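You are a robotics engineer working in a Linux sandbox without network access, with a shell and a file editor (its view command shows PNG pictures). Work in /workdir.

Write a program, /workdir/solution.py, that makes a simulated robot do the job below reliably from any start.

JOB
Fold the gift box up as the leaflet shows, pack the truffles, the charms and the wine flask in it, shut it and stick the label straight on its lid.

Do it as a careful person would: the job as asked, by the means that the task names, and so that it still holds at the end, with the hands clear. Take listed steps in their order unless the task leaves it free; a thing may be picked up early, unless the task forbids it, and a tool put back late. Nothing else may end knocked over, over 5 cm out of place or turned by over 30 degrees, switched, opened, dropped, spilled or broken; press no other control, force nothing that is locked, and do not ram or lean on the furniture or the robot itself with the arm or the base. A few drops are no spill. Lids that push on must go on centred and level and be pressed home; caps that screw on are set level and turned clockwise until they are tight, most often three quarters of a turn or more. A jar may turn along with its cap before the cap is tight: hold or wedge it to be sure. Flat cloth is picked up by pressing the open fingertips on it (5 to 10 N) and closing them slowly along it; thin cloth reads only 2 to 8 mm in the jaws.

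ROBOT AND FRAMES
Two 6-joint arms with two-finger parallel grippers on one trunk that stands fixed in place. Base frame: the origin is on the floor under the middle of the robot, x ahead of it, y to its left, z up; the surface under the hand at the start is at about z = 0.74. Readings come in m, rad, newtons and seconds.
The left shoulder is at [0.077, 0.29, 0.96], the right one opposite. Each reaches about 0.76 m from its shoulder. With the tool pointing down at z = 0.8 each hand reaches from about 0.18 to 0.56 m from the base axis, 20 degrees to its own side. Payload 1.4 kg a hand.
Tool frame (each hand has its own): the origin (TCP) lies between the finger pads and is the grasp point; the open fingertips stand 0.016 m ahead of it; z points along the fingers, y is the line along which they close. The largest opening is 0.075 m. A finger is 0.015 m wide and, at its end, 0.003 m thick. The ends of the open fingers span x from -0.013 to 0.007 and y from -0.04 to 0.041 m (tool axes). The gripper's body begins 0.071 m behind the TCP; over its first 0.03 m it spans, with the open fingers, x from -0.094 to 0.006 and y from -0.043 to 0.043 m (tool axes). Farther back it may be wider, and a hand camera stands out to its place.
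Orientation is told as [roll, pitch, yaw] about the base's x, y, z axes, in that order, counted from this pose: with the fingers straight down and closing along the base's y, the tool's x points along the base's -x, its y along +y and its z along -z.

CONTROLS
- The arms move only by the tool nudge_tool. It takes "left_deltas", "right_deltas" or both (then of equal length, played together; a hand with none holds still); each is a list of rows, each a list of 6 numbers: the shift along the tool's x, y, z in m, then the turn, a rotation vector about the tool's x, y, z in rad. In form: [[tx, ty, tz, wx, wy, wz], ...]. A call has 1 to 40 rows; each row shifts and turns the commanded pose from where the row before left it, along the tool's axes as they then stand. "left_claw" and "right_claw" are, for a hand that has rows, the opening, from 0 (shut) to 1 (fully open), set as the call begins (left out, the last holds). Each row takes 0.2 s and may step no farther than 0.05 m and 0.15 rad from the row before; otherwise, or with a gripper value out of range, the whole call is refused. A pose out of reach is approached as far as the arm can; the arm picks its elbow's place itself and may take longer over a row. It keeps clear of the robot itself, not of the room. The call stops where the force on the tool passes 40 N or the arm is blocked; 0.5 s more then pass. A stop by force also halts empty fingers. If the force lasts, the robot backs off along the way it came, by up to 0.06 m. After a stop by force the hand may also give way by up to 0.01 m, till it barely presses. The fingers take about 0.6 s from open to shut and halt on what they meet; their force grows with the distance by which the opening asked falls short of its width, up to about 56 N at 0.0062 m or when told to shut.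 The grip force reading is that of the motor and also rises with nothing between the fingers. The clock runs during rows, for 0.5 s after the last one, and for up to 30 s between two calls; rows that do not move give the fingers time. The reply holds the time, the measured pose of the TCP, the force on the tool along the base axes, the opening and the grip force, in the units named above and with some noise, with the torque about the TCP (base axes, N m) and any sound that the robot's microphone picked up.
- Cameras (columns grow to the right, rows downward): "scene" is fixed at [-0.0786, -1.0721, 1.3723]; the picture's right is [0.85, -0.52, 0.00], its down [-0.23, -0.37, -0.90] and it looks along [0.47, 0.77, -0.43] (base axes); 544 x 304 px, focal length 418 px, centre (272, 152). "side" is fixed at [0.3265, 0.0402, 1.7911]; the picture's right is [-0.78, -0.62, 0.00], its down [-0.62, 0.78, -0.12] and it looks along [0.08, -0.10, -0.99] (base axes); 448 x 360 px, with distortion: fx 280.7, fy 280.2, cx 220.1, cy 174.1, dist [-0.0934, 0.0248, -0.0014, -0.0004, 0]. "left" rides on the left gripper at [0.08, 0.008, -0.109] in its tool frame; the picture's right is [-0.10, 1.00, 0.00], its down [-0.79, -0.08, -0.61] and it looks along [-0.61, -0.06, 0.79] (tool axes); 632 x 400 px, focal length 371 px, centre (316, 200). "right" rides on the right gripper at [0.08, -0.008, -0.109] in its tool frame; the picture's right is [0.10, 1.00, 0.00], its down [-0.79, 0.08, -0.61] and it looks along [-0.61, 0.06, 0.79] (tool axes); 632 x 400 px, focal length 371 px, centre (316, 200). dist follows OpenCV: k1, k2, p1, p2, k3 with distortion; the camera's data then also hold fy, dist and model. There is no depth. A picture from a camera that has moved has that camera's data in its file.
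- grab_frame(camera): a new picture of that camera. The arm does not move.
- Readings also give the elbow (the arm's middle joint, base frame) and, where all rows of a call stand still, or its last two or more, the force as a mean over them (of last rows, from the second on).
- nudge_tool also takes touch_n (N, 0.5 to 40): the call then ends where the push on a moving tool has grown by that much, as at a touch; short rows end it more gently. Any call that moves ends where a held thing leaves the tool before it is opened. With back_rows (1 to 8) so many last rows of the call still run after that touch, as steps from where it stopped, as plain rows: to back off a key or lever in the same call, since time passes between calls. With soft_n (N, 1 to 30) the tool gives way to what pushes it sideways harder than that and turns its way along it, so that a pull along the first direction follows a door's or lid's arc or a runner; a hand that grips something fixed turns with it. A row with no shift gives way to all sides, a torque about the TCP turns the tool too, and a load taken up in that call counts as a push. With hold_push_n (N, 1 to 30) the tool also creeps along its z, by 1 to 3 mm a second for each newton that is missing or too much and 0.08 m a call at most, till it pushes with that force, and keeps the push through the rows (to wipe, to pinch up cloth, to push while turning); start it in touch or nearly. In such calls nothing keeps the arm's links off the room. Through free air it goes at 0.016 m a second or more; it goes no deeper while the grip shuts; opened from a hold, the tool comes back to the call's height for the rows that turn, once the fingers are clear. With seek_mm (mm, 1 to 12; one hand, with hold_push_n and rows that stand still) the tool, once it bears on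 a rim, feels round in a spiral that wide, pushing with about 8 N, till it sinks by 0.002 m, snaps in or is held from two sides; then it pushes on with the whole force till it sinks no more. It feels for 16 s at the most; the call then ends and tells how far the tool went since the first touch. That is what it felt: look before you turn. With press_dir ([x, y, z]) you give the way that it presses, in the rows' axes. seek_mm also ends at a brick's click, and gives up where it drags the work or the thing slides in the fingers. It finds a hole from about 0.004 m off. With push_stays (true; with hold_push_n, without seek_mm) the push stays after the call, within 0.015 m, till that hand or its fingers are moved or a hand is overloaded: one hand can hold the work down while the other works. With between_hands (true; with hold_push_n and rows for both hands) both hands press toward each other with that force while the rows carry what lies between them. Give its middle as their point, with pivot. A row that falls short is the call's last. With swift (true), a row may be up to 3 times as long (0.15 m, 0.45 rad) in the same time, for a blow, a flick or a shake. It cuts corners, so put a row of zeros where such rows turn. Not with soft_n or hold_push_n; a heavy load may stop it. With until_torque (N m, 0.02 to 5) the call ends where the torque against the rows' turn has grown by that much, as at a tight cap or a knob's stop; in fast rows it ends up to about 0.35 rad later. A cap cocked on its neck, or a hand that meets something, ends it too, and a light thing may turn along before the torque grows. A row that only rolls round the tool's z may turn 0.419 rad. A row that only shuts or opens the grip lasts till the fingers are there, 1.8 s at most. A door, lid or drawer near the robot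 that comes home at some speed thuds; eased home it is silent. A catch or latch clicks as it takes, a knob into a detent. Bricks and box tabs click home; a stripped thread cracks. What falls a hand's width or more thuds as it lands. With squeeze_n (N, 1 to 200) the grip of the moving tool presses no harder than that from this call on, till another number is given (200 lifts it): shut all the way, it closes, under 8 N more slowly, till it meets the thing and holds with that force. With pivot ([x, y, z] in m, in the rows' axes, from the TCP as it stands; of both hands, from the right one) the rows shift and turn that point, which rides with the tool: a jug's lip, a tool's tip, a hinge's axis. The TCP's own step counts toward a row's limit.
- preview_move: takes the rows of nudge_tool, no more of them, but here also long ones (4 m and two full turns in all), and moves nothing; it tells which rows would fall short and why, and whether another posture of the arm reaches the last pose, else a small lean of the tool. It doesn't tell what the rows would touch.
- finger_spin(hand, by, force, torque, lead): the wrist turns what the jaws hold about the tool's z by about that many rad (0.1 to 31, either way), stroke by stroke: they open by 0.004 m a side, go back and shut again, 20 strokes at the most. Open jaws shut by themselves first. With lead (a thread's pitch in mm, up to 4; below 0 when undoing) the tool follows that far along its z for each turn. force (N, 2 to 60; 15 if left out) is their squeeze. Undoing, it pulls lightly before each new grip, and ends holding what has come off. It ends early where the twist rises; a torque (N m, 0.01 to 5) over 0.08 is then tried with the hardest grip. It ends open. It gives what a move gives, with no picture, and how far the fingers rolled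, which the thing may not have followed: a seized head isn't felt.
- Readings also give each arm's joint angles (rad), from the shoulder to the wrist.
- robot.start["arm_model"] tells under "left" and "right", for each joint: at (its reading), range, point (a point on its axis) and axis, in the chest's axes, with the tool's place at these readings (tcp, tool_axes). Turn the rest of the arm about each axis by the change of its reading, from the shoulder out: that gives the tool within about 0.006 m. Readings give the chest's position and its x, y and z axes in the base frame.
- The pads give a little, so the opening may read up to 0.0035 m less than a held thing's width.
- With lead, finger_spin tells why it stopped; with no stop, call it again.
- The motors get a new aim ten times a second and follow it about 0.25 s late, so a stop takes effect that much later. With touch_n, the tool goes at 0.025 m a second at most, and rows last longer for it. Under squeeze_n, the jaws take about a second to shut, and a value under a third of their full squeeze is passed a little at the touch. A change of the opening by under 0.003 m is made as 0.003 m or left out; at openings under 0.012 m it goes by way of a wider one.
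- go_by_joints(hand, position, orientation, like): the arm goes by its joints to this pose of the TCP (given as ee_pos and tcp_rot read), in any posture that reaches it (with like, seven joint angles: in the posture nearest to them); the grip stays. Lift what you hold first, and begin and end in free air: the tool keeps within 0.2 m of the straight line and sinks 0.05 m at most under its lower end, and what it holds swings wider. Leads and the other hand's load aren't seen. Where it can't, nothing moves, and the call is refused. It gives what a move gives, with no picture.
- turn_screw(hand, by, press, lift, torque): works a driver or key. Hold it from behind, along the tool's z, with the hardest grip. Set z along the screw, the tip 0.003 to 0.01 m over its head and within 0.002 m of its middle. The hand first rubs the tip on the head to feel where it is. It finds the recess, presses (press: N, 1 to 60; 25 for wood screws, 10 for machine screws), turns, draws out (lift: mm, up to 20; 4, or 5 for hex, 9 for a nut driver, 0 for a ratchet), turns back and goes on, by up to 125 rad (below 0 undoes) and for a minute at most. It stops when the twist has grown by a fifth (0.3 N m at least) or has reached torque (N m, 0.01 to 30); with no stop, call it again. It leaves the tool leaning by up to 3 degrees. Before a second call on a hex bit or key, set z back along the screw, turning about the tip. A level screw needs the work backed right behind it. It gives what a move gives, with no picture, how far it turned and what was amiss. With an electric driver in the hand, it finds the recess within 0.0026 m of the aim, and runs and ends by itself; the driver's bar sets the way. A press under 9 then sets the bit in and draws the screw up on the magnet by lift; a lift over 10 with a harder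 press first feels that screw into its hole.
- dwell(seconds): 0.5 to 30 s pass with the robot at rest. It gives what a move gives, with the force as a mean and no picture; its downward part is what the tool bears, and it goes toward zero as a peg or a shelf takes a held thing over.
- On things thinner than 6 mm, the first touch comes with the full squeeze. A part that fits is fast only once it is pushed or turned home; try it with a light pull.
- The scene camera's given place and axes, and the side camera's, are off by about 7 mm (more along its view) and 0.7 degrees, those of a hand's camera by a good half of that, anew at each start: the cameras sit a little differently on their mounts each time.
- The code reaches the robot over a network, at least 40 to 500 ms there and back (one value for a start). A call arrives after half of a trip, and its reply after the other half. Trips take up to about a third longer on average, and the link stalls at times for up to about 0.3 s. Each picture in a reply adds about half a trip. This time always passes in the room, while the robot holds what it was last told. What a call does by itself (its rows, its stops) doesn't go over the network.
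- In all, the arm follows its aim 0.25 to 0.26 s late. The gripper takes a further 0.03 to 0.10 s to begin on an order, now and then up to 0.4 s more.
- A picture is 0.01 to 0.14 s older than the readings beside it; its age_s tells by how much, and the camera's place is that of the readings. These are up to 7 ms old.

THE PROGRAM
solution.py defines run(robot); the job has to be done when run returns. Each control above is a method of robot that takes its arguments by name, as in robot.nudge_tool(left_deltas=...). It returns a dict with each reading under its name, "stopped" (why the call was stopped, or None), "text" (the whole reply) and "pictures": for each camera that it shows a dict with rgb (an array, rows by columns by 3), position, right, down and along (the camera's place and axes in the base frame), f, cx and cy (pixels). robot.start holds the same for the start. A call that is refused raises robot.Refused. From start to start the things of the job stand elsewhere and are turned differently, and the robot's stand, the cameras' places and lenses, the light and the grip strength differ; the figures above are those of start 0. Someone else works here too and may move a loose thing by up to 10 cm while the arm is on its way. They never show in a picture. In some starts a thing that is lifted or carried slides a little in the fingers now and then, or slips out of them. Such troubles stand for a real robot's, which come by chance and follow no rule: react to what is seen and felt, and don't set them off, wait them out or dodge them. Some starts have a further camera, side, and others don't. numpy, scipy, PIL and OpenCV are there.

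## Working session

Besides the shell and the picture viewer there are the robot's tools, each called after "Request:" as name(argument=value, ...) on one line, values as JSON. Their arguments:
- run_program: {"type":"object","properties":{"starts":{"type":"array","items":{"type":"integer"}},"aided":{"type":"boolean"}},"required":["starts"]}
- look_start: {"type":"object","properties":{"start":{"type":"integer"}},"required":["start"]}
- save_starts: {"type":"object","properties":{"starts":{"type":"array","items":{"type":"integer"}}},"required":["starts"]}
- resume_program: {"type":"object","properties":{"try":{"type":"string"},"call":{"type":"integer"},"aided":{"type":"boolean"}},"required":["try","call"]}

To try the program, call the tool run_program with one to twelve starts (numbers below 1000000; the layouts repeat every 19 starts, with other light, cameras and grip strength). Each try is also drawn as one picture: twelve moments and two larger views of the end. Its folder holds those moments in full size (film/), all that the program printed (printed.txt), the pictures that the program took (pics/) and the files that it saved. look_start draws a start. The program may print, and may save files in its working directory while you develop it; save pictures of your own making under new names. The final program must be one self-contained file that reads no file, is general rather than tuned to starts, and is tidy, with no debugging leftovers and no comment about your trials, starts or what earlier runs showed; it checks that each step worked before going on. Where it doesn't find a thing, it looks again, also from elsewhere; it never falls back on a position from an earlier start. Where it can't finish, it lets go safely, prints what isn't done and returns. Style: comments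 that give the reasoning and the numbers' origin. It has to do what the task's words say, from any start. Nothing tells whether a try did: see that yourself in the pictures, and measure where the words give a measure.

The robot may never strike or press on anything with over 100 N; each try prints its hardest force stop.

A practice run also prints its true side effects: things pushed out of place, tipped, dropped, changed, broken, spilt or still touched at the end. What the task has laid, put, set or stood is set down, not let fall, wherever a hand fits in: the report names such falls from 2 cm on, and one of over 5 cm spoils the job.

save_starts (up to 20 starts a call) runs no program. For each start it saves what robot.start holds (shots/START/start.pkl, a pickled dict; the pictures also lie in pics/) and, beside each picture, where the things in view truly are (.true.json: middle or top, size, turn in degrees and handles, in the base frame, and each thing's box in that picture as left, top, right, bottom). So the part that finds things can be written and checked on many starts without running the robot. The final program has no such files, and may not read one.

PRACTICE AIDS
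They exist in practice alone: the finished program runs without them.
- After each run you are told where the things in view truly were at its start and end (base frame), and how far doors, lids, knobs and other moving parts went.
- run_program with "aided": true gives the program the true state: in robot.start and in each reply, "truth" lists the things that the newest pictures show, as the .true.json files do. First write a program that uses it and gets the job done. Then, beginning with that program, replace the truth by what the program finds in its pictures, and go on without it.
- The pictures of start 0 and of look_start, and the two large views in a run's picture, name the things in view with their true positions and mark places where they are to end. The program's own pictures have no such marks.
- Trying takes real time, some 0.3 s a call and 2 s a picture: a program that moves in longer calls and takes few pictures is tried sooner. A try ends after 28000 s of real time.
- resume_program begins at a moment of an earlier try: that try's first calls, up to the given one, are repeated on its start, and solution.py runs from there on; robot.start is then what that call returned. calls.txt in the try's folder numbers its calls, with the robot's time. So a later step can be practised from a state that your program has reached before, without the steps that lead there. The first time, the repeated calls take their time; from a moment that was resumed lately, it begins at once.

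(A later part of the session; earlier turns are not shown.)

```bash
cd /workdir && cat src/e_fold.py
```

```text
# ---------------------------------------------------------------- folding floor and walls

# The creases are stiff, and spring back by half of their turn or by some 60 degrees,
# whichever is less. So each is bent well past its place, with the box held against it.

def on_panel(name, angles, X, Y, gap=0.0):
    """A point of the flat blank, `gap` outside the folded panel, and the panel's inward normal."""
    T = panel_poses(angles)[name]
    return apply(T, (X, Y, -gap)), T[:3, 2]


def front_grip(s, out=30, Y=62, z=28, tilt=0):
    """The jaws on the front wall; the wrist leans `out` to leave room for the other arm."""
    R = expm([0, np.radians(tilt), 0]) @ attitude(-90 * s, 0, out * s)
    return Way(R, (-56.5 + z * sind(tilt), Y * s, z * cosd(tilt)), step=15)


def wall_grip(s, out=0):
    """The jaws deep on a rolled side wall; the wrist leans away from the upright lid."""
    return Way(attitude(0, -13, out * s), (-25, 90 * s, 10), step=15)


def lid_grip(back):
    """The right jaws on the lid's far corner, from the side; they can't lean back with it."""
    T = panel_poses({"back": back, "lid": 2})["lid"]
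    return Way(expm([0, np.radians(min(88 - back, 8)), 0]) @ attitude(90, 0, -52), apply(T, (222, -62, 1.3)), step=15)


LOOSE = {"back": 9, "lid": 4}           # how far they stray, till the side walls hold them


class Folder(Worker):
    """Folds the blank into an open box."""

    def attempt(self, what, step, *arguments, tries=3):
        """Runs a step, which checks its own result, till it has worked."""
        for _ in range(tries):
            try:
                return step(*arguments)
            except Trouble as trouble:
                why = trouble
                for s in NAME:
                    if s in self.holds:
                        self.hold(s, 8)
                    elif self.arm[s].way.p[2] < TABLE_Z + 160:
                        self.withdraw(s)
        raise Trouble("%s: %s" % (what, why))

    def check(self, side, crease, expected, least, creases=None, spot=NEAR):
        """Looks whether a crease has stayed bent."""
        self.box.angles[crease] = expected
        views = self.look(side, {crease: 7, **(creases or {})}, spot)
        self.box.measure(views, crease, np.arange(-100, 31, 5))
        if self.box.angles[crease] < least:
            raise Trouble("the crease has not stayed bent")

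    # ------------------------------------------------------------ holding the box

    def take(self, side, way, approach, opening, push):
        self.go(side, approach + [way], opening)
        self.go(side, [way.but(rest=3)], 0)
        self.holds[side] = self.box.frame, way
        self.hold(side, push)

    def hold(self, side, push):
        """Presses the held box on the table, where friction keeps it in place."""
        self.go(side, [self.holds[side][1].but(force=(0, 0, -push), rest=1)])

    def take_front(self, side, way, push):
        self.take(side, way, [way.but((-5, 15 * side, 35), 65, step=40), way.but(back=50)], 28, push)

    def take_wall(self, side, push):
        way = wall_grip(side)
        self.take(side, way, [way.but(back=85, step=40, rest=2)], 34, push)

    def let_go(self, side):
        way = self.holds[side][1]
        self.hold(side, 0)
        back = (95 - way.p[2]) / -way.R[2, 2] if way.p[2] < 95 else 90
        self.go(side, [way.but(rest=2), way.but(back=back)], 27)
        del self.holds[side]

    def carry(self, side, preferred, work, push):
        """Slides the held box to a place that suits `work`, near `preferred` = (x, y, yaw)."""
        place, (frame, way) = self.find_place(preferred, work), self.holds[side]
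        beside = (0, -150 * side, 0)
        if np.linalg.norm(apply(place, beside) - apply(self.box.frame, beside)) > 30:
            self.park(-side)
        self.holds[side] = place @ inv(self.box.frame) @ frame, way
        self.box.frame = place
        self.go(side, [way.but((0, 0, 2)), way.but(force=(0, 0, -push), rest=2)])

    # ------------------------------------------------------------ the front and back walls

    def make_room(self, s):
        """Pushes the blank away from the robot, if the shelf bars hand s from its front edge.

        Gives whether it had to.
        """

        def barred(frame, spare):
            # The hand's hulls are 16 mm too generous on this side.
            way = Way(attitude(-90 * s, -17), (-134, 48 * s, 0), (0, -20 * s, 16))
            return self.arm[s].shortfall([way], frame, 0, 40) > 16 - spare

        start, yaw = self.box.frame, yaw_of(self.box.frame)
        if not barred(start, 3):
            return False
        # Askew, the blank is shorter from front to back.
        for turned in yaw - s * np.arange(0, 30, 3):
            goals = [planar(start[0, 3] + dx, start[1, 3], turned) for dx in range(0, 160, 4)]
            goal = next((goal for goal in goals if not barred(goal, 8)), start)
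            if apply(goal, self.box.outline["tuck"])[:, 0].max() < self.room[1]:
                break
        # A fingertip in each of two opposite corners between ear and flap steers it fully.

        def corner(h, gap, z, squeeze=0.0, step=40):
            inward = np.array([h * s, -h, 0])
            return Way(attitude(-90 * h, 4), (-61.5 * h * s, 147 * h, z) - gap * inward,
                       force=squeeze * inward - (0, 0, 2.5 * (z == 0)), step=step)

        self.both({h: [corner(h, 14, 110), corner(h, 14, 20)] for h in NAME}, {h: 0 for h in NAME})
        for h in NAME:
            self.touch(h, corner(h, 0, 0).R, corner(h, 14, 0).p[:2], force=7)
        paths = {h: [corner(h, 14, 0).within(start), corner(h, 0, 0, 3, 5).within(start)] for h in NAME}
        for t in np.linspace(0, 1, 7)[1:]:
            frame = planar(*((1 - t) * start + t * goal)[:2, 3], (1 - t) * yaw + t * yaw_of(goal))
            for h in NAME:
                paths[h].append(corner(h, 0, 0, 3, 8).within(frame))
        self.both(paths, frame=BASE)
        self.box.frame = goal
        self.both({h: [corner(h, 0, 0, 3).but(rest=3), corner(h, 6, 1, step=5), corner(h, 10, 15, step=7),
                       corner(h, 14, 110)] for h in NAME})
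        return True

    def lift_front(self):
        """Raises the front wall off the table and takes it in the jaws; gives that hand.

        Nothing fits under the flat card. So one hand pins the floor while a fingertip of the
        other bears on the wall's cut edge and lifts it by friction, till it slips off near
        30 degrees. The wall then stays high enough for the fingertip to get under it.
        """
        for k in range(3):
            s = LEFT if yaw_of(self.box.frame) < 0 else RIGHT
            self.park(-s)
            self.look(s, {"front": 5}, (-60, 150, 110))
            if k:       # the last push fell short, so the leaflet may be in the way
                self.room[1] = apply(self.box.frame, self.box.outline["tuck"])[:, 0].max()
            if not self.make_room(s):
                break
        lean, pad, Y = attitude(50 * s, 11, -37 * s), (0, -20 * s, 16), 48 * s

        def pin(push, against=0.0):
            return Way(lean, (-3, 12 * s, 1.5), lowest(lean), (-against, 0, -push))

        def beside(tilt, X, z, force=(0, 0, 0), step=40):
            return Way(attitude(-90 * s, -tilt), (X, Y, z), pad, force, step)

        def lifting(angle, tilt, push, up=0.0, under=0.0):
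            X = -56.5 - 71 * cosd(angle) + under * np.tan(np.radians(tilt))
            return beside(tilt, X, 71 * sind(angle) - under, (push, 0, up))

        self.both({-s: [pin(0).but((3, -82 * s, 120)), pin(0).but((0, 0, 18))],
                   s: [beside(4, -136, 100).but((0, 40 * s, 0)), beside(4, -136, 20)]}, {-s: 0, s: 40})
        self.touch(-s, lean, pin(0).p[:2], 1.5, lowest(lean))
        self.both({-s: [pin(21)], s: [beside(4, -135, 15)]})
        self.touch(s, attitude(-90 * s, -4), (-135, Y), 0, pad, 7)
        self.go(s, [beside(4, -135, 0, (0, 0, -4)), beside(4, -125, 0, (3, 0, -4), 4).but(rest=1)])
        # The crease takes up to 4.5 N at the edge, and the friction there is 0.5: hence 9 N.
        self.both({s: [beside(4, -127.5, 0, (push, 0, -3)) for push in (4.5, 6, 7.5, 9)],
                   -s: [pin(21, against) for against in (2.3, 3.5, 4.7, 5.9)]})
        self.go(s, [lifting(angle, 4 + angle / 3, 9, min(angle / 4, 2)) for angle in range(3, 28, 3)])
        self.both({s: [lifting(27, 15, 4), lifting(24, 16, 0, 0, -3), beside(17, -134, 25),
                       beside(17, -134, 4, step=9)], -s: [pin(17, 3), pin(17)]})
        self.touch(s, attitude(-90 * s, -17), (-133, Y), 0, pad, 6)
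        self.both({s: [lifting(4, 17, push, 0, 4) for push in (1, 3, 5, 6)],
                   -s: [pin(17, against) for against in (1, 2, 3, 4)]})
        self.go(s, [lifting(angle, 17, 6, 2, 4) for angle in (8, 12, 17, 22, 27)])
        self.both({s: [lifting(angle, 18, push, 1, under) for angle, push, under in
                       ((33, 5.5, 4), (40, 5, 5), (47, 4, 8), (54, 3.5, 13), (62, 3, 22))],
                   -s: [pin(17, against) for against in (4, 3, 3, 2, 2)]})
        way = front_grip(s, tilt=-18)
        self.both({s: [way.but(step=8, rest=1)], -s: [pin(12)]}, {s: 20})
        self.go(s, [way.but(rest=3)], 0)
        self.go(-s, [pin(0), pin(0).but((13, -82 * s, 100))])
        self.holds[s] = self.box.frame, way
        try:
            self.check(-s, "front", 72, 50)
        except Trouble:
            self.let_go(s)
            raise
        return s

    def flip(self):
        """Creases the back wall, which is too stiff to lift by friction with the lid on it.

        The left hand pins it, and the right swings the floor up and over it by the front wall.
        """
        lean = attitude(-90, 20, 40)
        pin = Way(lean, (112, 82, 1.5), lowest(lean))

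        def swung(angle, inward, onward):
            radial, tangent = np.array([-cosd(angle), 0, sind(angle)]), np.array([sind(angle), 0, cosd(angle)])
            way = front_grip(RIGHT, z=27, tilt=min(angle / 3 - 5, 8))
            return way.but((113, 0, 1) + 113 * radial, force=onward * tangent - inward * radial, step=12)

        self.go(LEFT, [pin.but((5, 48, 90)), pin.but((0, 0, 14))], 0)
        self.touch(LEFT, lean, pin.p[:2], 1.5, pin.point)
        self.go(LEFT, [pin.but(force=(0, 0, -19))])
        # The two creases take 5 N at the front wall. The inward force keeps the hinge on the table.
        self.go(RIGHT, [swung(angle, min(angle / 7, 10), min(3 + angle / 16, 7.5)) for angle in range(6, 103, 6)])
        for onward in (7.5, 10, 12.5, 15):
            self.go(RIGHT, [swung(102, 10, onward).but(rest=3)])
            if apply(inv(self.frame(RIGHT)) @ self.arm[RIGHT].true(), TIP)[0] > swung(102, 0, 0).p[0]:
                break
        # From here on the floor presses the crease on the table, and the pin is in its way.
        self.go(RIGHT, [swung(105, 14, 7)])
        self.go(LEFT, [pin.but((38, 58, 70)), Way(attitude(-45, -10, 20), (130, 270, 190), pin.point)])
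        self.go(RIGHT, [swung(angle, 14 - (angle - 110) / 5, 5) for angle in range(110, 147, 6)])
        self.wait(5)
        self.go(RIGHT, [swung(angle, 3 * (angle > 60), -1) for angle in range(130, -1, -10)])
        self.hold(RIGHT, 10)
        self.box.angles["lid"] = 3
        self.check(LEFT, "back", 62, 45, LOOSE)

    def set_front(self):
        """Bends the front wall right over, after which it stays upright by itself.

        The right hand twists it as far as it can. There the left fingertip takes over, and its
        push is steep enough to keep the box in place.
        """

        def on(angle, push=0.0, gap=2):
            p, normal = on_panel("front", {"front": angle}, -116.5, 55, gap)
            return Way(attitude(-90, -15, 15), p, force=push * (normal - (0, 0, 0.6)), step=6)

        twisted = front_grip(RIGHT, 35, tilt=44)
        self.go(RIGHT, [front_grip(RIGHT, 30 + tilt / 9, tilt=tilt).but(force=(0, 0, -6)) for tilt in (15, 30, 44)])
        self.go(LEFT, [on(134, 0, 50).but((0, 60, 40), step=40), on(134, 0, 40).but(step=25),
                       on(134, 0, 10).but(step=12), on(135, 3)], 0)
        self.both({RIGHT: [twisted.but(rest=2), twisted.but(rest=1)], LEFT: [on(136, 3), on(141, 4)]}, {RIGHT: 22})
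        self.go(RIGHT, [twisted.but(back=58), twisted.but((0, -70, 30), 58)])
        del self.holds[RIGHT]
        self.go(LEFT, [on(146, 5), on(152, 5).but(rest=2)])
        self.wait(4)
        self.go(LEFT, [on(140, 2), on(128, 1), on(110, 0, 4).but(step=20), on(95, 0, 15).but(step=20),
                       on(95, 0, 25).but((0, 50, 70), step=25)])
        # The side flaps have bent the ears back a little, and the right hand the back wall.
        ears = [("front ear", s) for s in NAME]
        self.box.angles.update(dict.fromkeys(ears, -10), front=86, back=58)
        self.look(RIGHT, {**LOOSE, "front": 6, **dict.fromkeys(ears, 6)})
        rest = self.box.angles["front"]
        self.take_front(RIGHT, front_grip(RIGHT, tilt=rest - 90), 4)
        self.holds[RIGHT] = self.box.frame, front_grip(RIGHT)
        self.hold(RIGHT, 8)
        self.box.angles["front"] = 90
        if rest < 82:
            raise Trouble("it springs back too far")

    def take_lid(self):
        """The right hand changes over to the lid, and so holds the back wall upright.

        If that leant back, its ear's corner would keep the side wall from closing.
        """
        self.take_front(LEFT, front_grip(LEFT, 28, 54, 46, -2), 8)     # high, over the folded ear
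        self.let_go(RIGHT)
        self.look(RIGHT, LOOSE)
        leaning = lid_grip(self.box.angles["back"] + self.box.angles["lid"] / 2)
        self.take(RIGHT, lid_grip(86), [leaning.but((-60, 0, 0), 95, step=40), leaning.but(back=90, step=30), leaning], 70, 9)
        self.let_go(LEFT)
        self.box.angles.update(back=86, lid=2, front=88)
        self.look(LEFT, {"back": 4, "lid": 4, "front": 3, ("outer", LEFT): 4})
        frame, way = self.holds[RIGHT]
        self.holds[RIGHT] = frame, way.but((2.5 * np.clip(self.box.angles["back"] - 86, -5, 5), 0, 0))
        self.hold(RIGHT, 10)

    # ------------------------------------------------------------ the ears

    def fold_back_ear(self, s, top):
        """Pushes the ear round from behind."""
        ear, rest = ("back ear", s), self.box.angles["back"]

        def at(wall, angle, yaw, lean_x, lean_y, push=0.0, gap=4):
            p, normal = on_panel(ear, {"back": wall if s == LEFT else min(wall, rest + 4), ear: angle}, 83, 128 * s, gap)
            return Way(attitude(yaw * s, lean_x, lean_y * s), p, force=push * normal, step=7)

        # The hand lies low, so that its body passes under the lid's wing.
        behind = at(rest, 0, 10, 0, 55, gap=17)
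        self.go(s, [behind.but((-10, 80 * s, 70), step=40), behind.but((0, 30 * s, 16), step=20), behind], 0)
        # Till the left side wall holds it, the push draws the back wall up as well.
        self.go(s, [at(rest + 10, 0, 10, 0, 56, 1), at(90, 0, 12, -3, 57, 2), at(90, 30, 25, -12, 54, 3),
                    at(90, 60, 42, -21, 47, 2), at(90, 90, 55, -26, 40, 2), at(88, 115, 60, -28, 38, 2),
                    at(84, top, 60, -29, 37, 2)])
        self.wait(3)
        clear = at(90, 85, 55, -26, 40, gap=12)
        self.go(s, [at(88, 110, 60, -28, 38), clear, clear.but((-10, 70 * s, 70), step=20)])
        self.check(s, ear, top - 62, 55, LOOSE)

    def fold_front_ear(self, s):
        ear = "front ear", s

        def at(angle, yaw, lean_x, lean_y, push=0.0, gap=4):
            p, normal = on_panel(ear, {"front": min(self.box.angles["front"] + 3, 90), ear: angle}, -98.5, 126 * s, gap)
            return Way(attitude(yaw * s, lean_x, lean_y * s), p, force=push * normal, step=8)

        before = at(min(self.box.angles.get(ear, 0), 0), -70, -10, 25, gap=15)
        self.go(s, [before.but((0, 50 * s, 90), step=40), before.but(step=15)], 0)
        self.go(s, [at(0, -70, -10, 25, 2), at(22, -65, -12, 25, 3), at(45, -60, -14, 25, 3),
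                    at(68, -55, -12, 27, 2), at(90, -50, -10, 30, 2), at(115, -50, -8, 33, 2),
                    at(144, -50, -8, 38, 2)])
        self.wait(3)
        clear = at(85, -50, -10, 30, gap=12)
        self.go(s, [at(110, -50, -8, 33), clear, clear.but((0, 50 * s, 80), step=20)])
        self.check(s, ear, 80, 55, LOOSE)

    # ------------------------------------------------------------ the side walls

    def raise_flap(self, s):
        """The holding hand tips the box, so that the other can fork the flap and crease it."""
        grip = self.holds[-s][1]
        lift = (1, 0, 16) if s == LEFT else (0, 0, 1)

        def fork(Y, z, lean=48, force=(0, 0, 0), step=12):
            return Way(attitude(0, 0, lean * s), (-15, Y * s, z), (0, 32.5 * s, 16), force, step)

        def at(angle, radius, lean, push=0.0):
            return fork(93.4 + radius * cosd(angle) + 1.5 * sind(angle),
                        1.5 + radius * sind(angle) - 1.5 * cosd(angle), lean,
                        (0, -s * push * sind(angle), push * cosd(angle)))

        self.both({-s: [grip.but(lift).within(about((0, -93 * s, 0), (4.8 * s, 0, 0)))],
                   s: [fork(255, 90, step=40)]}, {s: 65})
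        self.go(s, [fork(254, 12, step=25), fork(220, 11, step=8)])
        self.both({-s: [grip.but((0, 0, 2)), grip.but(force=(0, 0, -10))],
                   s: [at(7, 125, 48), at(12, 122, 48, 0.5)]})
        # The fork moves in toward the crease: pushed at its end, the flap would bend at the next one.
        self.go(s, [at(20, 112, 48, 1), at(30, 102, 48, 2), at(45, 97, 45, 2), at(60, 95, 38, 2),
                    at(78, 95, 30, 2)])
        self.wait(3)
        self.go(s, [at(55, 97, 40), at(35, 105, 48), at(25, 135, 48), at(22, 165, 48), at(45, 200, 40)])
        self.box.angles.update({("top", s): 4, ("inner", s): 3})
        self.check(s, ("outer", s), 26, 14, {**LOOSE, ("top", s): 7}, FAR)

    def roll_wall(self, s):
        """Stands the outer wall up, and turns the inner wall over it into the box."""
        angles = self.box.angles
        end = on_panel(("inner", s), angles, 0, 240 * s)[0]
        under = min(22, np.degrees(np.arctan2(end[2], abs(end[1]) - 93.4)) - 8)

        def stick(angle, radius, lean, push=0.0):
            normal = np.array([0, -s * sind(angle), cosd(angle)])
            p = (-36, s * (93.4 + radius * cosd(angle)), 1.5 + radius * sind(angle))
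            return Way(attitude(0, -10, lean * s), p - 5 * normal, force=push * normal, step=12)

        def over(angle, radius, lean, push=3.0):
            normal = np.array([0, -s * sind(angle), cosd(angle)])
            p = (-34, s * (90 + radius * cosd(angle)), 72 + radius * sind(angle))
            return Way(attitude(0, -11, lean * s), p - 3 * normal, (0, -39 * s, 16), push * normal, 10)

        self.go(s, [stick(45, 200, 40).but(step=40), stick(under - 2, 170, 40), stick(under, 128, 40)], 0)
        self.go(s, [stick(45, 126, 40, 1), stick(60, 124, 36, 1.5), stick(75, 122, 28, 1.5),
                    stick(90, 120, 22, 2), over(100, 50, 20, 0).but((0, 2 * s, 0))])
        # Opened, the inner finger goes on with the flap while the outer one stays outside the box.
        self.go(s, [over(100, 50, 20, 0).but(rest=2)], OPENING)
        self.go(s, [over(110, 45, 20), over(130, 42, 18), over(150, 42, 15), over(170, 42, 12),
                    over(190, 48, 8), over(210, 54, 4)])

    def pinch_wall(self, s):
        """Presses the two layers together, which also grips the ears between them."""
        grip = wall_grip(s).but((0, 0, 28))
        for width, out in ((55, 5), (40, 3), (25, 1)):      # leaning out, it clears the other arm
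            self.go(s, [wall_grip(s, out).but((0, s * (5 - width / 2), 28), rest=1)], width)
        self.go(s, [grip.but((0, -2 * s, 0), rest=3)], 0)
        self.holds[s] = self.box.frame, grip
        self.box.angles.update({(name, s): 90 for name in ("outer", "top", "inner", "front ear", "back ear")})
        self.hold(s, 6)

    def lock_wall(self, s):
        """Slides down the pinched wall, till the tabs click into the floor."""
        (frame, high), grip, clicks = self.holds[s], wall_grip(s), self.clicks
        for _ in range(2):
            self.go(s, [high.but(rest=3)], 0, squeeze_n=18)
            self.go(s, [grip.but(force=(0, 0, -20), step=4, rest=1)])
            self.go(s, [grip.but(rest=2)], 0, squeeze_n=200)
            self.holds[s] = frame, grip
            if self.clicks > clicks:
                return
            raise Trouble("the %s wall's tabs don't click home" % NAME[s])

    def seat_wall(self, s):
        """Presses the wall's top down on the ears, which sets the front and back walls square."""
        R = wall_grip(s).R
        above = Way(R, (-30, 89 * s, 92), lowest(R))
        self.go(s, [above.but(rest=1), above.but((8, -2 * s, -10), rest=1)], 0)
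        self.go(s, [above.but((8, -2 * s, -17), force=(0, 0, -18), step=3, rest=3), above.but(step=8)])

    # ------------------------------------------------------------ in the leaflet's order

    def raise_walls(self):
        s = self.attempt("raising the front wall", self.lift_front)

        def work(job):
            job.holds[s] = job.holds[s][0], front_grip(s)
            job.hold(s, 6)
            job.box.angles["front"] = 90
            job.look(-s, {"front": 3})
            if s == LEFT:
                job.take_front(RIGHT, front_grip(RIGHT), 6)
                job.let_go(LEFT)
                job.look(LEFT, {"front": 3})
            job.attempt("raising the back wall", job.flip)
            job.attempt("setting the front wall", job.set_front)

        self.holds[s] = self.holds[s][0], front_grip(s, tilt=-4)
        self.carry(s, (310, -20, 0), work, 0)
        work(self)

    def fold_left_ears(self):
        def work(job):
            job.look(LEFT, LOOSE)
            job.attempt("folding an ear", job.fold_back_ear, LEFT, 138)
            job.attempt("folding an ear", job.fold_front_ear, LEFT)
            job.attempt("raising the left wall", job.raise_flap, LEFT)

        self.carry(RIGHT, (330, -10, 0), work, 8)
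        work(self)

    def fold_left_side(self):
        def work(job):
            job.look(LEFT, LOOSE)
            job.take_lid()
            job.roll_wall(LEFT)
            job.pinch_wall(LEFT)
            job.lock_wall(LEFT)
            job.let_go(RIGHT)
            job.box.angles.update(back=84, front=87, lid=0)

        self.carry(RIGHT, (330, 0, 0), work, 8)
        work(self)

    def fold_right_side(self):
        def work(job):
            job.look(RIGHT, {"front": 3, "back": 3, "lid": 4})
            job.attempt("folding an ear", job.fold_back_ear, RIGHT, 146)
            job.attempt("folding an ear", job.fold_front_ear, RIGHT)
            job.attempt("raising the right wall", job.raise_flap, RIGHT)
            job.roll_wall(RIGHT)
            job.pinch_wall(RIGHT)
            job.lock_wall(RIGHT)
            for s in NAME:
                job.hold(-s, 8)
                job.let_go(s)
                job.seat_wall(s)
                if s == LEFT:
                    job.take_wall(s, 8)
            job.box.angles.update(front=89, back=89, lid=0)

        self.carry(LEFT, (330, 50, 0), work, 8)
        work(self)
        self.park(RIGHT)
```

```bash
cd /workdir && cat src/d_worker.py && cat src/b_arm.py
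```

```text
# ---------------------------------------------------------------- eye and hand together

BASE = np.eye(4)
SETTLE = 8          # rows at rest: after a quick move the hand arrives a second after its readings
WALL_BEYOND_TRAY = 185      # the table ends 150 mm or more left of the tray's middle, short of a wall
NEAR, FAR = (-30, 150, 145), (-40, 205, 165)    # places to look from; FAR takes in a whole side flap


class Worker(Rig):
    """Keeps track of where things are, and moves the hands in the box's frame."""

    def __init__(self, robot):
        super().__init__(robot)
        self.box = Thing(PANELS, red_card, CARD, solid=False)
        self.tray = Thing.block((270, 150), grey, (0, 12))
        self.feeder = Thing.block((120, 118), grey, (0, 75))
        self.scene = camera_pose(robot.start["pictures"]["scene"])
        self.screens = []               # hulls that hide parts of the box from the cameras
        self.room = [0.0, 1e3]          # x between which the table is free
        self.holds = {}                 # side: (the box frame that it keeps to, its waypoint)
        for arm in self.arm.values():
            arm.mount = inv(arm.read) @ camera_pose(robot.start["pictures"][arm.name])

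    # ------------------------------------------------------------ moving

    def frame(self, side):
        """A hand that holds the box must not follow each new estimate, or it would drag it."""
        return self.holds[side][0] if side in self.holds else self.box.frame

    def go(self, side, ways, opening=None, frame=None, **options):
        self.both({side: ways}, None if opening is None else {side: opening}, frame, **options)

    def both(self, paths, opening=None, frame=None, **options):
        paths = {s: [way.within(self.frame(s) if frame is None else frame) for way in path]
                 for s, path in paths.items()}
        why = self.play(paths, opening, **options)
        if why:
            raise Trouble(why)

    def wait(self, seconds):
        self.call("dwell", seconds=seconds)

    def park(self, *sides):
        """Out of the other arm's way, over the tray or the feeder."""
        self.both({s: [Way(attitude(-25 * s, 0, 10 * s), (310, 320 * s, TABLE_Z + 170))]
                   for s in sides}, frame=BASE)

    def withdraw(self, side):
        """Draws a free hand back along its fingers and up, from wherever it has got to."""
        self.arm[side].rebase(self.arm[side].told)
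        way = self.arm[side].way.but(back=70, step=15)
        self.play({side: [way, way.but((0, 30 * side, max(0, TABLE_Z + 130 - way.p[2])))]})

    def leaning(self, side, ways, frame):
        """The first of the waypoints that is in reach, with the wrist leant toward the shoulder if need be."""
        for lean, way in itertools.product((0, 5, 10, 15, 20, 27, 35), ways):
            toward = apply(inv(frame), self.arm[side].chain.points[0]) - way.p
            axis = np.cross((0, 0, 1), toward) / np.linalg.norm(toward[:2])
            leant = way.but(R=expm(np.radians(lean) * axis) @ way.R)
            if self.arm[side].reaches([leant], frame):
                return leant
        raise Trouble("a place is out of the %s arm's reach" % NAME[side])

    def touch(self, side, R, xy, height=0.0, point=TIP, force=10.0):
        """Presses on something of known height, and corrects the arm's height by it."""
        arm = self.arm[side]
        for _ in range(5):
            self.go(side, [Way(R, (*xy, height + 4), point, step=12),
                           Way(R, (*xy, height), point, (0, 0, -force), step=4, rest=2)])
            T = arm.true()
            low = apply(T, lowest(T[:3, :3], arm.width))[2] - TABLE_Z
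            push = max(arm.felt[2], 0)
            # The links bend by 0.13 mm a newton, which the motors don't read.
            arm.shift[2] += height - low - 0.13 * push + (push < 4)
            if push >= 4:
                return
        raise Trouble("the fingers don't find the table")

    # ------------------------------------------------------------ looking

    def view(self, side, picture=None, doubt=None, screened=True):
        """A picture from a hand's camera, or with side None from the scene camera."""
        name = NAME.get(side, "scene")
        picture = picture or self.robot.grab_frame(camera=name)["pictures"][name]
        if side is None:
            view = View(picture, self.scene, self.box.frame[:3, 3], doubt or (1.5, 0.2))
            view.hide([SHELF], 3)
        else:
            arm = self.arm[side]
            T = pose(None, -arm.shift) @ arm.true()
            view = View(picture, T @ arm.mount, apply(T, TIP), doubt or (4.0, 0.7))
            view.hide([apply(T, hull) for hull in hand_hulls(arm.width)[:-2]], 6)
        others = [hull for s in NAME if s != side for hull in robot_hulls(self.arm[s])]
        view.hide(others + self.screens * screened, 2 if side is None else 8)
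        return view

    def settle(self, side, way, frame, opening=None):
        """Goes to a waypoint in free air, and comes to rest there for a picture."""
        self.go(side, [way.but(rest=SETTLE)], opening, frame)
        arm = self.arm[side]
        if np.linalg.norm(arm.read[:3, 3] - arm.told[:3, 3]) > 4:       # it has lost count
            arm.rebase(arm.read)

    def aim(self, side, R, target, distance, opening=OPENING):
        """Puts a point of the base frame into the upper half of a hand's picture, above the fingers."""
        point = apply(self.arm[side].mount, (0, -0.24 * distance, distance))
        ways = [Way(turn_z(turn) @ R, target, point) for turn in (0, 20, -20)]
        T = self.leaning(side, ways, BASE).pose()
        self.settle(side, Way(T[:3, :3], apply(T, TIP)), BASE, opening)

    def glance(self, side, screened=True):
        """A view that is trusted, so that what it shows is placed relative to the hand."""
        view = self.view(side, doubt=(2.0, 0.2), screened=screened)
        view.T, view.pivot = pose(None, self.arm[side].shift) @ view.T, view.pivot + self.arm[side].shift
        return view

    def adopt(self, side, view):
        """Takes over what a fit has found of the error in a hand's place."""
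        arm = self.arm[side]
        arm.correct(view.pivot - apply(arm.true(), TIP))

    def look(self, side, creases=None, spot=NEAR):
        """Finds the box anew with a hand's camera, from that hand's side, and the scene camera.

        `creases` = {name: how far its angle may be off}. Gives the two views.
        """
        for k in range(3):
            X, Y, Z = spot
            lean = max(0, 14 - (Y - 150) / 4)       # near the box the other arm needs room
            ways = [Way(attitude(-90 * side, 0, lean * side), (X + ahead, side * (Y + 15 * k), Z + 30 * k))
                    for ahead in (0, 25, 50, 80)]
            self.settle(side, self.leaning(side, ways, self.box.frame), self.box.frame, OPENING)
            views, before = [self.view(side), self.view(None)], copy.copy(self.box)
            if self.match(views, creases or {}, k):
                self.adopt(side, views[0])
                return views
            self.box = before
        raise Trouble("the box isn't seen")

    def match(self, views, creases, lost):
        """Fits the box to the views: first coarsely by area, then finely by its edges."""
        if lost:
            self.box.search(views, 40 if self.holds else 120, 18)
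        for crease, doubt in creases.items():
            if doubt >= 8:
                self.box.measure(views, crease, np.arange(-4 * doubt, 4 * doubt + 1, 4))
        return self.box.fit(views, (8, 3), creases) > 0.7

    # ------------------------------------------------------------ finding the way about

    def calibrate(self):
        """Finds the blank, and from several views of it the errors of joints and cameras."""
        pictures = self.robot.start["pictures"]
        self.box.frame = planar(370, -40, 0)    # the middle of what both hands can reach
        views = [self.view(s, pictures[NAME[s]], (12, 4)) for s in NAME]
        self.box.search(views + [self.view(None, pictures["scene"])], 190, 54, 12)
        self.park(LEFT, RIGHT)
        for _ in range(3):
            scene = self.view(None, doubt=(10, 0.8))
            self.box.search([scene], 110, 30)
            self.box.fit([scene], (30, 10), reaches=(8, 6, 4, 3, 3))
            guess, sights = self.box.frame, []
            for s in NAME:
                self.sight_blank(s, guess, sights)
            enough = all(sum(sight[0] == s for sight in sights) >= 3 for s in NAME)
            if enough and self.solve_offsets(guess, sights) < 5:
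                break
        else:
            raise Trouble("the views of the blank don't agree")
        scene = self.view(None, doubt=(12, 0.8))
        self.box.fit([scene], (0.5, 0.2), reaches=(10, 8, 6, 4, 3, 3))
        self.scene = scene.T

    def sight_blank(self, s, guess, sights):
        """Adds views from one hand: its readings and its camera's pose over the blank."""
        arm, places = self.arm[s], []
        target = (np.clip(guess[0, 3], 330, 400), guess[1, 3] + 40 * s, TABLE_Z)
        for yaw, lean_x, lean_y, distance in ((-45, -15, 0, 320), (0, 0, 25, 300), (-45, 0, 40, 300),
                                              (-90, 0, 25, 270), (-90, -5, 0, 250)):
            self.aim(s, attitude(s * yaw, lean_x, s * lean_y), target, distance)
            view, blank = self.view(s, doubt=(30, 10)), copy.copy(self.box)
            places.append(camera_place(view, arm.mount, arm.width))
            if places[-1] is not None:
                arm.mount[:3, 3] = np.median([p for p in places if p is not None], axis=0)
            for span in (70, 40, 40):
                blank.search([view], span, 12)
                if blank.fit([view], (0.01, 0.01), reaches=(45, 35, 25, 16, 10, 6, 4, 3, 3)) > 0.8:
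                    # Beside the picture's own doubt, sag and play give 1.5 mm and half a degree.
                    doubt = blank.covariance[3:, 3:] + np.diag([1.5] * 3 + [0.5] * 3) ** 2
                    sights.append((s, arm.q, arm.read, inv(blank.frame) @ view.T,
                                   np.linalg.inv(np.linalg.cholesky(doubt))))
                    self.solve_offsets(guess, sights)
                    break
        self.park(s)

    def solve_offsets(self, guess, sights):
        """Sets the joint offsets and the blank's pose that explain the views best.

        Gives the worst miss, in standard deviations.
        """

        def unpack(x):
            offsets = {LEFT: np.radians(x[:6]), RIGHT: np.radians(x[6:12])}
            return offsets, pose(None, (*x[12:14], 0)) @ guess @ pose(turn_z(x[14]))

        def misses(x):
            offsets, blank = unpack(x)
            rows = []
            for s, q, read, camera, weight in sights:
                chain, seen = self.arm[s].chain, blank @ camera @ inv(self.arm[s].mount)
                T = chain.forward(q + offsets[s])[0] @ inv(chain.forward(q)[0]) @ read
                turn = np.degrees(logm(T[:3, :3] @ seen[:3, :3].T))
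                rows.append(weight @ np.r_[apply(T, TIP) - apply(seen, TIP), turn])
            return np.concatenate(rows)

        # Offsets are of a few degrees; the scene camera places the blank within 15 mm.
        prior = np.array([2, 2, 2.5, 3, 2, 4] * 2 + [15, 15, 1.0])
        x = least_squares(lambda x: np.r_[misses(x), x / prior], np.zeros(15)).x
        offsets, self.box.frame = unpack(x)
        for s, arm in self.arm.items():
            arm.offsets = offsets[s]
            arm.rebase(arm.told)
        return np.abs(misses(x)).max()

    def survey(self):
        """Finds the tray and the label feeder, which the folding has to keep clear of."""
        self.tray.frame, self.feeder.frame = planar(400, 290, 0), planar(440, -430, 0)
        for s, thing, yaw in ((LEFT, self.tray, -90), (RIGHT, self.feeder, 0)):
            thing.search([self.view(None)], 170, 36)
            for k in range(4):
                self.aim(s, attitude(yaw), apply(thing.frame, (0, 0, thing.heights[1])), 340)
                thing.frame = planar(*thing.frame[:2, 3], 0)
                views = [self.view(s), self.view(None)]
                thing.search(views, 100 + 30 * k, 42)
                if thing.fit(views[:1], (15, 8)) > 0.6:
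                    break
            else:
                raise Trouble("the tray or the label feeder isn't found")
            self.park(s)
        self.screens = self.feeder.hulls()
        # The table reaches at least as near as the things on it. The leaflet stands at its back.
        x = np.vstack(self.box.hulls())[:, 0]
        self.room = [min(x.min(), np.vstack(self.tray.hulls() + self.screens)[:, 0].min()),
                     max(x.max() + 20, 665)]

    # ------------------------------------------------------------ choosing where to work

    def rehearse(self, work):
        """Plays `work` on a stand-in that only takes notes, in the box's frame.

        Gives each hand's waypoints, and points that the hands will sweep.
        """
        ways, widths, swept = {s: [] for s in NAME}, {s: 40 for s in NAME}, []

        def note(paths, opening=None, frame=None, **_):
            stand_in.clicks += 1
            widths.update(opening or {})
            for s, path in paths.items() if frame is None else ():
                swept.extend(apply(way.pose(), hand_points(widths[s])) for way in path)
                for way in path:
                    if not ways[s] or way.but(step=25).rows_from(ways[s][-1]) > 1:
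                        ways[s].append(way)

        stand_in = copy.copy(self)
        stand_in.box, stand_in.holds, stand_in.both = copy.copy(self.box), dict(self.holds), note
        stand_in.wait = stand_in.touch = stand_in.look = lambda *_, **__: []
        work(stand_in)
        return ways, np.vstack(swept)

    def find_place(self, preferred, work):
        """The box frame nearest to `preferred` = (x, y, yaw) in which `work` can be done."""
        ways, swept = self.rehearse(work)
        outermost = swept[cv2.convexHull(swept[:, :2].astype(np.float32), returnPoints=False)[:, 0]]
        swept = np.unique(4 * np.round(swept[swept[:, 2] < 90] / 4), axis=0)
        card = np.vstack([apply(T, self.box.rim[name][:, 0])
                          for name, T in panel_poses(self.box.angles).items()])
        # The goods stand 25 mm high on the tray, and the label overhangs the feeder by 23.
        blocks = [(self.tray.frame, corners((-135, 135), (-75, 75), (-99, 12))),
                  (self.tray.frame, corners((-112, 112), (-55, 55), (-99, 25))),
                  (self.feeder.frame, corners((-83, 60), (-60, 60), (-99, 76)))]

        def cost(place):
            frame = planar(*place)
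            short = [self.arm[s].shortfall(ways[s], frame, 6, 40) for s in NAME]
            short += [8 - clearance(apply(inv(T) @ frame, np.vstack([swept, card])), block)
                      for T, block in blocks]
            short += [min(self.room[0], 270) - apply(frame, self.box.outline["floor"])[:, 0].min(),
                      apply(frame, card)[:, 0].max() - self.room[1],
                      apply(frame, outermost)[:, 1].max() - self.tray.frame[1, 3] - WALL_BEYOND_TRAY]
            return 10 * np.maximum(short, 0).sum() + np.linalg.norm((place - preferred) * (1, 0.4, 2.5))

        start = np.array([preferred[0] + 15, self.box.frame[1, 3], preferred[2]])
        simplex = start + np.vstack([(0, 0, 0), np.diag([25, 40, 8])])
        return planar(*minimize(cost, start, method="Nelder-Mead", options={
            "initial_simplex": simplex, "xatol": 2, "fatol": 4, "maxfev": 90}).x)


# ---------------------------------------------------------------- moving the arms

# Joint stiffness in N mm/rad: the motors' gains (from the lag of the readings
# under load), less a quarter for the links' own flex.
STIFFNESS = 0.75e3 * np.array([300, 330, 400, 17, 14, 10.0])

# The robot keeps its hands off the shelf that the arms stand on, and off their feet.
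SHELF = corners((-160, 160), (-420, 420), (812, 847))
BODY = [SHELF] + [corners((40, 112), (250 * s, 330 * s), (847, 1000)) for s in NAME]


def hand_hulls(width):
    """Convex pieces that cover a gripper, in its tool frame; the fingers come first."""
    # Sections of a finger: z, x of its sloping side, thickness.
    sections = ((16, -6, 3), (0, -19, 6), (-21, -37, 17), (-41, -63, 25), (-55, -92, 26))
    fingers = [np.array([(x, g * (width / 2 + y), z) for z, slope, thick in sections[k:k + 2]
                         for x, y in ((slope, 0), (slope, 0.7 * thick), (6, 0), (6, thick))], float)
               for g in (-1, 1) for k in range(len(sections) - 1)]
    return fingers + [corners((-95, 5), (-55, 55), (-57, -101)),        # racks and body
                      corners((-76, -12), (-32, 32), (-100, -230)),     # wrist motors
                      corners((-20, 98), (-26, 26), (-90, -130))]       # camera on its arm


@functools.cache
def hand_points(width):
    """The corners of those pieces, and the points half way between them."""
    return np.vstack([(a + b) / 2 for hull in hand_hulls(width)
                      for a, b in itertools.combinations_with_replacement(hull, 2)])


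class Trouble(Exception):
    """A step did not go as it should."""


class Way:
    """A waypoint: the tool's point `point` is at p, and exerts `force` (N) there.

    `step` is the travel per row of 0.2 s on the way to it, `rest` the rows spent there.
    """

    def __init__(self, R, p, point=TIP, force=(0, 0, 0), step=40.0, rest=0):
        self.R, self.p = R, np.array(p, float)
        self.point, self.force = np.array(point, float), np.array(force, float)
        self.step, self.rest = step, rest

    def pose(self):
        return pose(self.R, self.p - self.R @ self.point)

    def within(self, frame):
        R = frame[:3, :3]
        return Way(R @ self.R, apply(frame, self.p), self.point, R @ self.force,
                   self.step, self.rest)

    def but(self, by=(0, 0, 0), back=0.0, **changes):
        """The same waypoint, shifted, or drawn back along the fingers."""
        way = Way(self.R, self.p + by - back * self.R[:, 2], self.point, self.force, self.step)
        for name, value in changes.items():
            setattr(way, name, np.array(value, float) if name == "force" else value)
        return way

    def rows_from(self, last):
        travel = np.linalg.norm(self.p - apply(last.pose(), self.point))
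        turn = np.linalg.norm(logm(last.R.T @ self.R))
        load = np.linalg.norm(self.force - last.force)
        return max(1, int(np.ceil(max(travel / self.step, turn / 0.125, load / 8) - 1e-6)))

    def blend(self, last, t):
        start = apply(last.pose(), self.point)
        return Way(last.R @ expm(t * logm(last.R.T @ self.R)), start + t * (self.p - start),
                   self.point, last.force + t * (self.force - last.force))


class Arm:
    """One arm: what it was told, what it reads and where it truly is."""

    def __init__(self, side, reply):
        self.side, self.name = side, NAME[side]
        chest = pose(np.array(reply["chest axes"]).T, 1e3 * np.array(reply["chest position"]))
        self.chain = Chain(reply["arm_model"][self.name], chest)
        self.offsets = np.zeros(6)      # true joint angles less the readings
        self.shift = np.zeros(3)        # what is left over near the present work
        self.mount = None               # the hand camera's pose in the tool frame
        self.update(reply)
        self.rebase(self.read)

    def update(self, reply):
        R = Rotation.from_euler("xyz", reply[self.name + "_tcp_rot"]).as_matrix()
        self.read = pose(R @ FINGERS_DOWN, 1e3 * np.array(reply[self.name + "_ee_pos"]))
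        self.q = np.array(reply[self.name + "_joint angles"])[Chain.JOINTS]
        self.width = 1e3 * reply[self.name + "_width"]
        self.felt = np.array(reply[self.name + "_force"])

    def rebase(self, told):
        """Plans on from where the tool is; the robot counts its next rows from `told`."""
        self.told, self.q_told = told, self.q + self.offsets
        T = self.true()
        self.way = Way(T[:3, :3], apply(T, TIP))

    def true(self):
        T = self.chain.forward(self.q + self.offsets)[0]
        return pose(None, self.shift) @ T @ inv(self.chain.forward(self.q)[0]) @ self.read

    def correct(self, by):
        """The tool has been found to lie `by` from where it was thought to be."""
        self.shift = self.shift + by
        self.way = self.way.but(by)

    def astray(self):
        return np.linalg.norm(apply(self.true(), self.way.point) - self.way.p) > 8

    def aimed(self, way, q):
        """The readings to ask for: the soft joints must be aimed past a point to push on it."""
        wrench = np.r_[way.force, np.cross(way.R @ way.point, way.force)]
        return q + self.chain.forward(q)[1].T @ wrench / STIFFNESS - self.offsets

    def command(self, way):
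        self.q_told, _ = self.chain.inverse(pose(None, -self.shift) @ way.pose(), self.q_told)
        return self.chain.forward(self.aimed(way, self.q_told))[0]

    def shortfall(self, ways, frame, margin=4.0, width=OPENING):
        """By about how many mm the waypoints are out of reach, or too near the robot's body.

        `margin` is the degrees that each joint is to have to spare.
        """
        q, (low, high), worst = self.chain.at, self.chain.range.T, 0.0
        for way in ways:
            way = way.within(frame)
            q, miss = self.chain.inverse(way.pose(), q)
            both = np.array([q, self.aimed(way, q)])
            spare = np.degrees(np.minimum(both - low, high - both).min())
            hand = apply(self.chain.forward(both[1])[0], hand_points(width))
            near = min(clearance(hand, block) for block in BODY)
            worst = max(worst, miss - 0.5 + 3 * max(margin - spare, 0), 8 - near)
        return worst

    def reaches(self, ways, frame, margin=4.0):
        return self.shortfall(ways, frame, margin) <= 0


class Rig:
    """Plays lists of waypoints on one arm or both."""

    def __init__(self, robot):
        self.robot = robot
        self.arm = {s: Arm(s, robot.start) for s in NAME}
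        self.clicks = 0

    def call(self, tool, **arguments):
        reply = getattr(self.robot, tool)(**arguments)
        for arm in self.arm.values():
            arm.update(reply)
        for line in reply["text"].splitlines():
            self.clicks += line.count("click") if line.startswith("heard") else 0
        return reply

    def play(self, paths, opening=None, **options):
        """Moves through paths = {side: [Way, ...]}, given in the base frame.

        Two paths run in step, waypoint by waypoint. `opening` = {side: mm} is set first.
        Gives why the move ended early, or None.
        """
        poses = {s: [] for s in paths}
        for k in range(max(map(len, paths.values()))):
            ways = {s: path[min(k, len(path) - 1)] for s, path in paths.items()}
            n = max(way.rows_from(self.arm[s].way) for s, way in ways.items())
            rest = max(path[k].rest for path in paths.values() if k < len(path))
            for s, way in ways.items():
                arm = self.arm[s]
                poses[s] += [arm.command(way.blend(arm.way, (i + 1) / n)) for i in range(n)]
                poses[s] += [poses[s][-1]] * rest
                arm.way = way
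        for s, width in (opening or {}).items():
            options[NAME[s] + "_claw"] = float(np.clip(width / OPENING, 0, 1))
        return self._send(poses, options)

    def _send(self, poses, options):
        """Sends the poses in calls of at most 40 rows."""
        restarts = 0
        while any(poses.values()):
            poses = self._split({s: [self.arm[s].told] + p for s, p in poses.items()})
            deltas = {NAME[s] + "_deltas": self._rows([self.arm[s].told] + p[:40])
                      for s, p in poses.items()}
            reply = self.call("nudge_tool", **deltas, **options)
            why, sent = reply["stopped"], 40
            # Only the last row matters: the arm gets past one on the way as well as it can.
            last = str(len(next(iter(deltas.values()))))
            short = [name for name, rows in re.findall(r"(left|right) hand out of reach[^:]*: row ([\d, ]+)",
                                                       reply["text"]) if last in re.findall(r"\d+", rows)]
            for s, p in poses.items():
                self.arm[s].told = self.arm[s].read if why or NAME[s] in short else p[:40][-1]
            if "held thing left" in str(why) and restarts < 4:
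                # Card that gives in the jaws is reported so too; the steps check their grips.
                row = re.search(r"stopped in row (\d+)", reply["text"])
                sent, restarts = int(row.group(1)) - 1 if row else 0, restarts + 1
            elif why or any(self.arm[s].astray() for s, p in poses.items() if NAME[s] in short and len(p) <= 40):
                for s in poses:
                    self.arm[s].rebase(self.arm[s].told)
                return why or "a pose is out of reach"
            poses = {s: p[sent:] for s, p in poses.items()}
        return None

    @staticmethod
    def _split(poses):
        """The poses after the first, with more put in where a step is too long for a row."""
        out = {s: [] for s in poses}
        for k in range(1, len(next(iter(poses.values())))):
            steps = {s: inv(p[k - 1]) @ p[k] for s, p in poses.items()}
            n = max(1 + int(max(np.linalg.norm(d[:3, 3]) / 49,
                                np.linalg.norm(logm(d[:3, :3])) / 0.148))
                    for d in steps.values())
            for s, d in steps.items():
                out[s] += [poses[s][k - 1] @ pose(expm(logm(d[:3, :3]) * t), d[:3, 3] * t)
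                           for t in np.arange(1, n + 1) / n]
        return out

    @staticmethod
    def _rows(poses):
        steps = [inv(a) @ b for a, b in zip(poses, poses[1:])]
        return [[*map(float, d[:3, 3] / 1e3), *map(float, logm(d[:3, :3]))] for d in steps]
```

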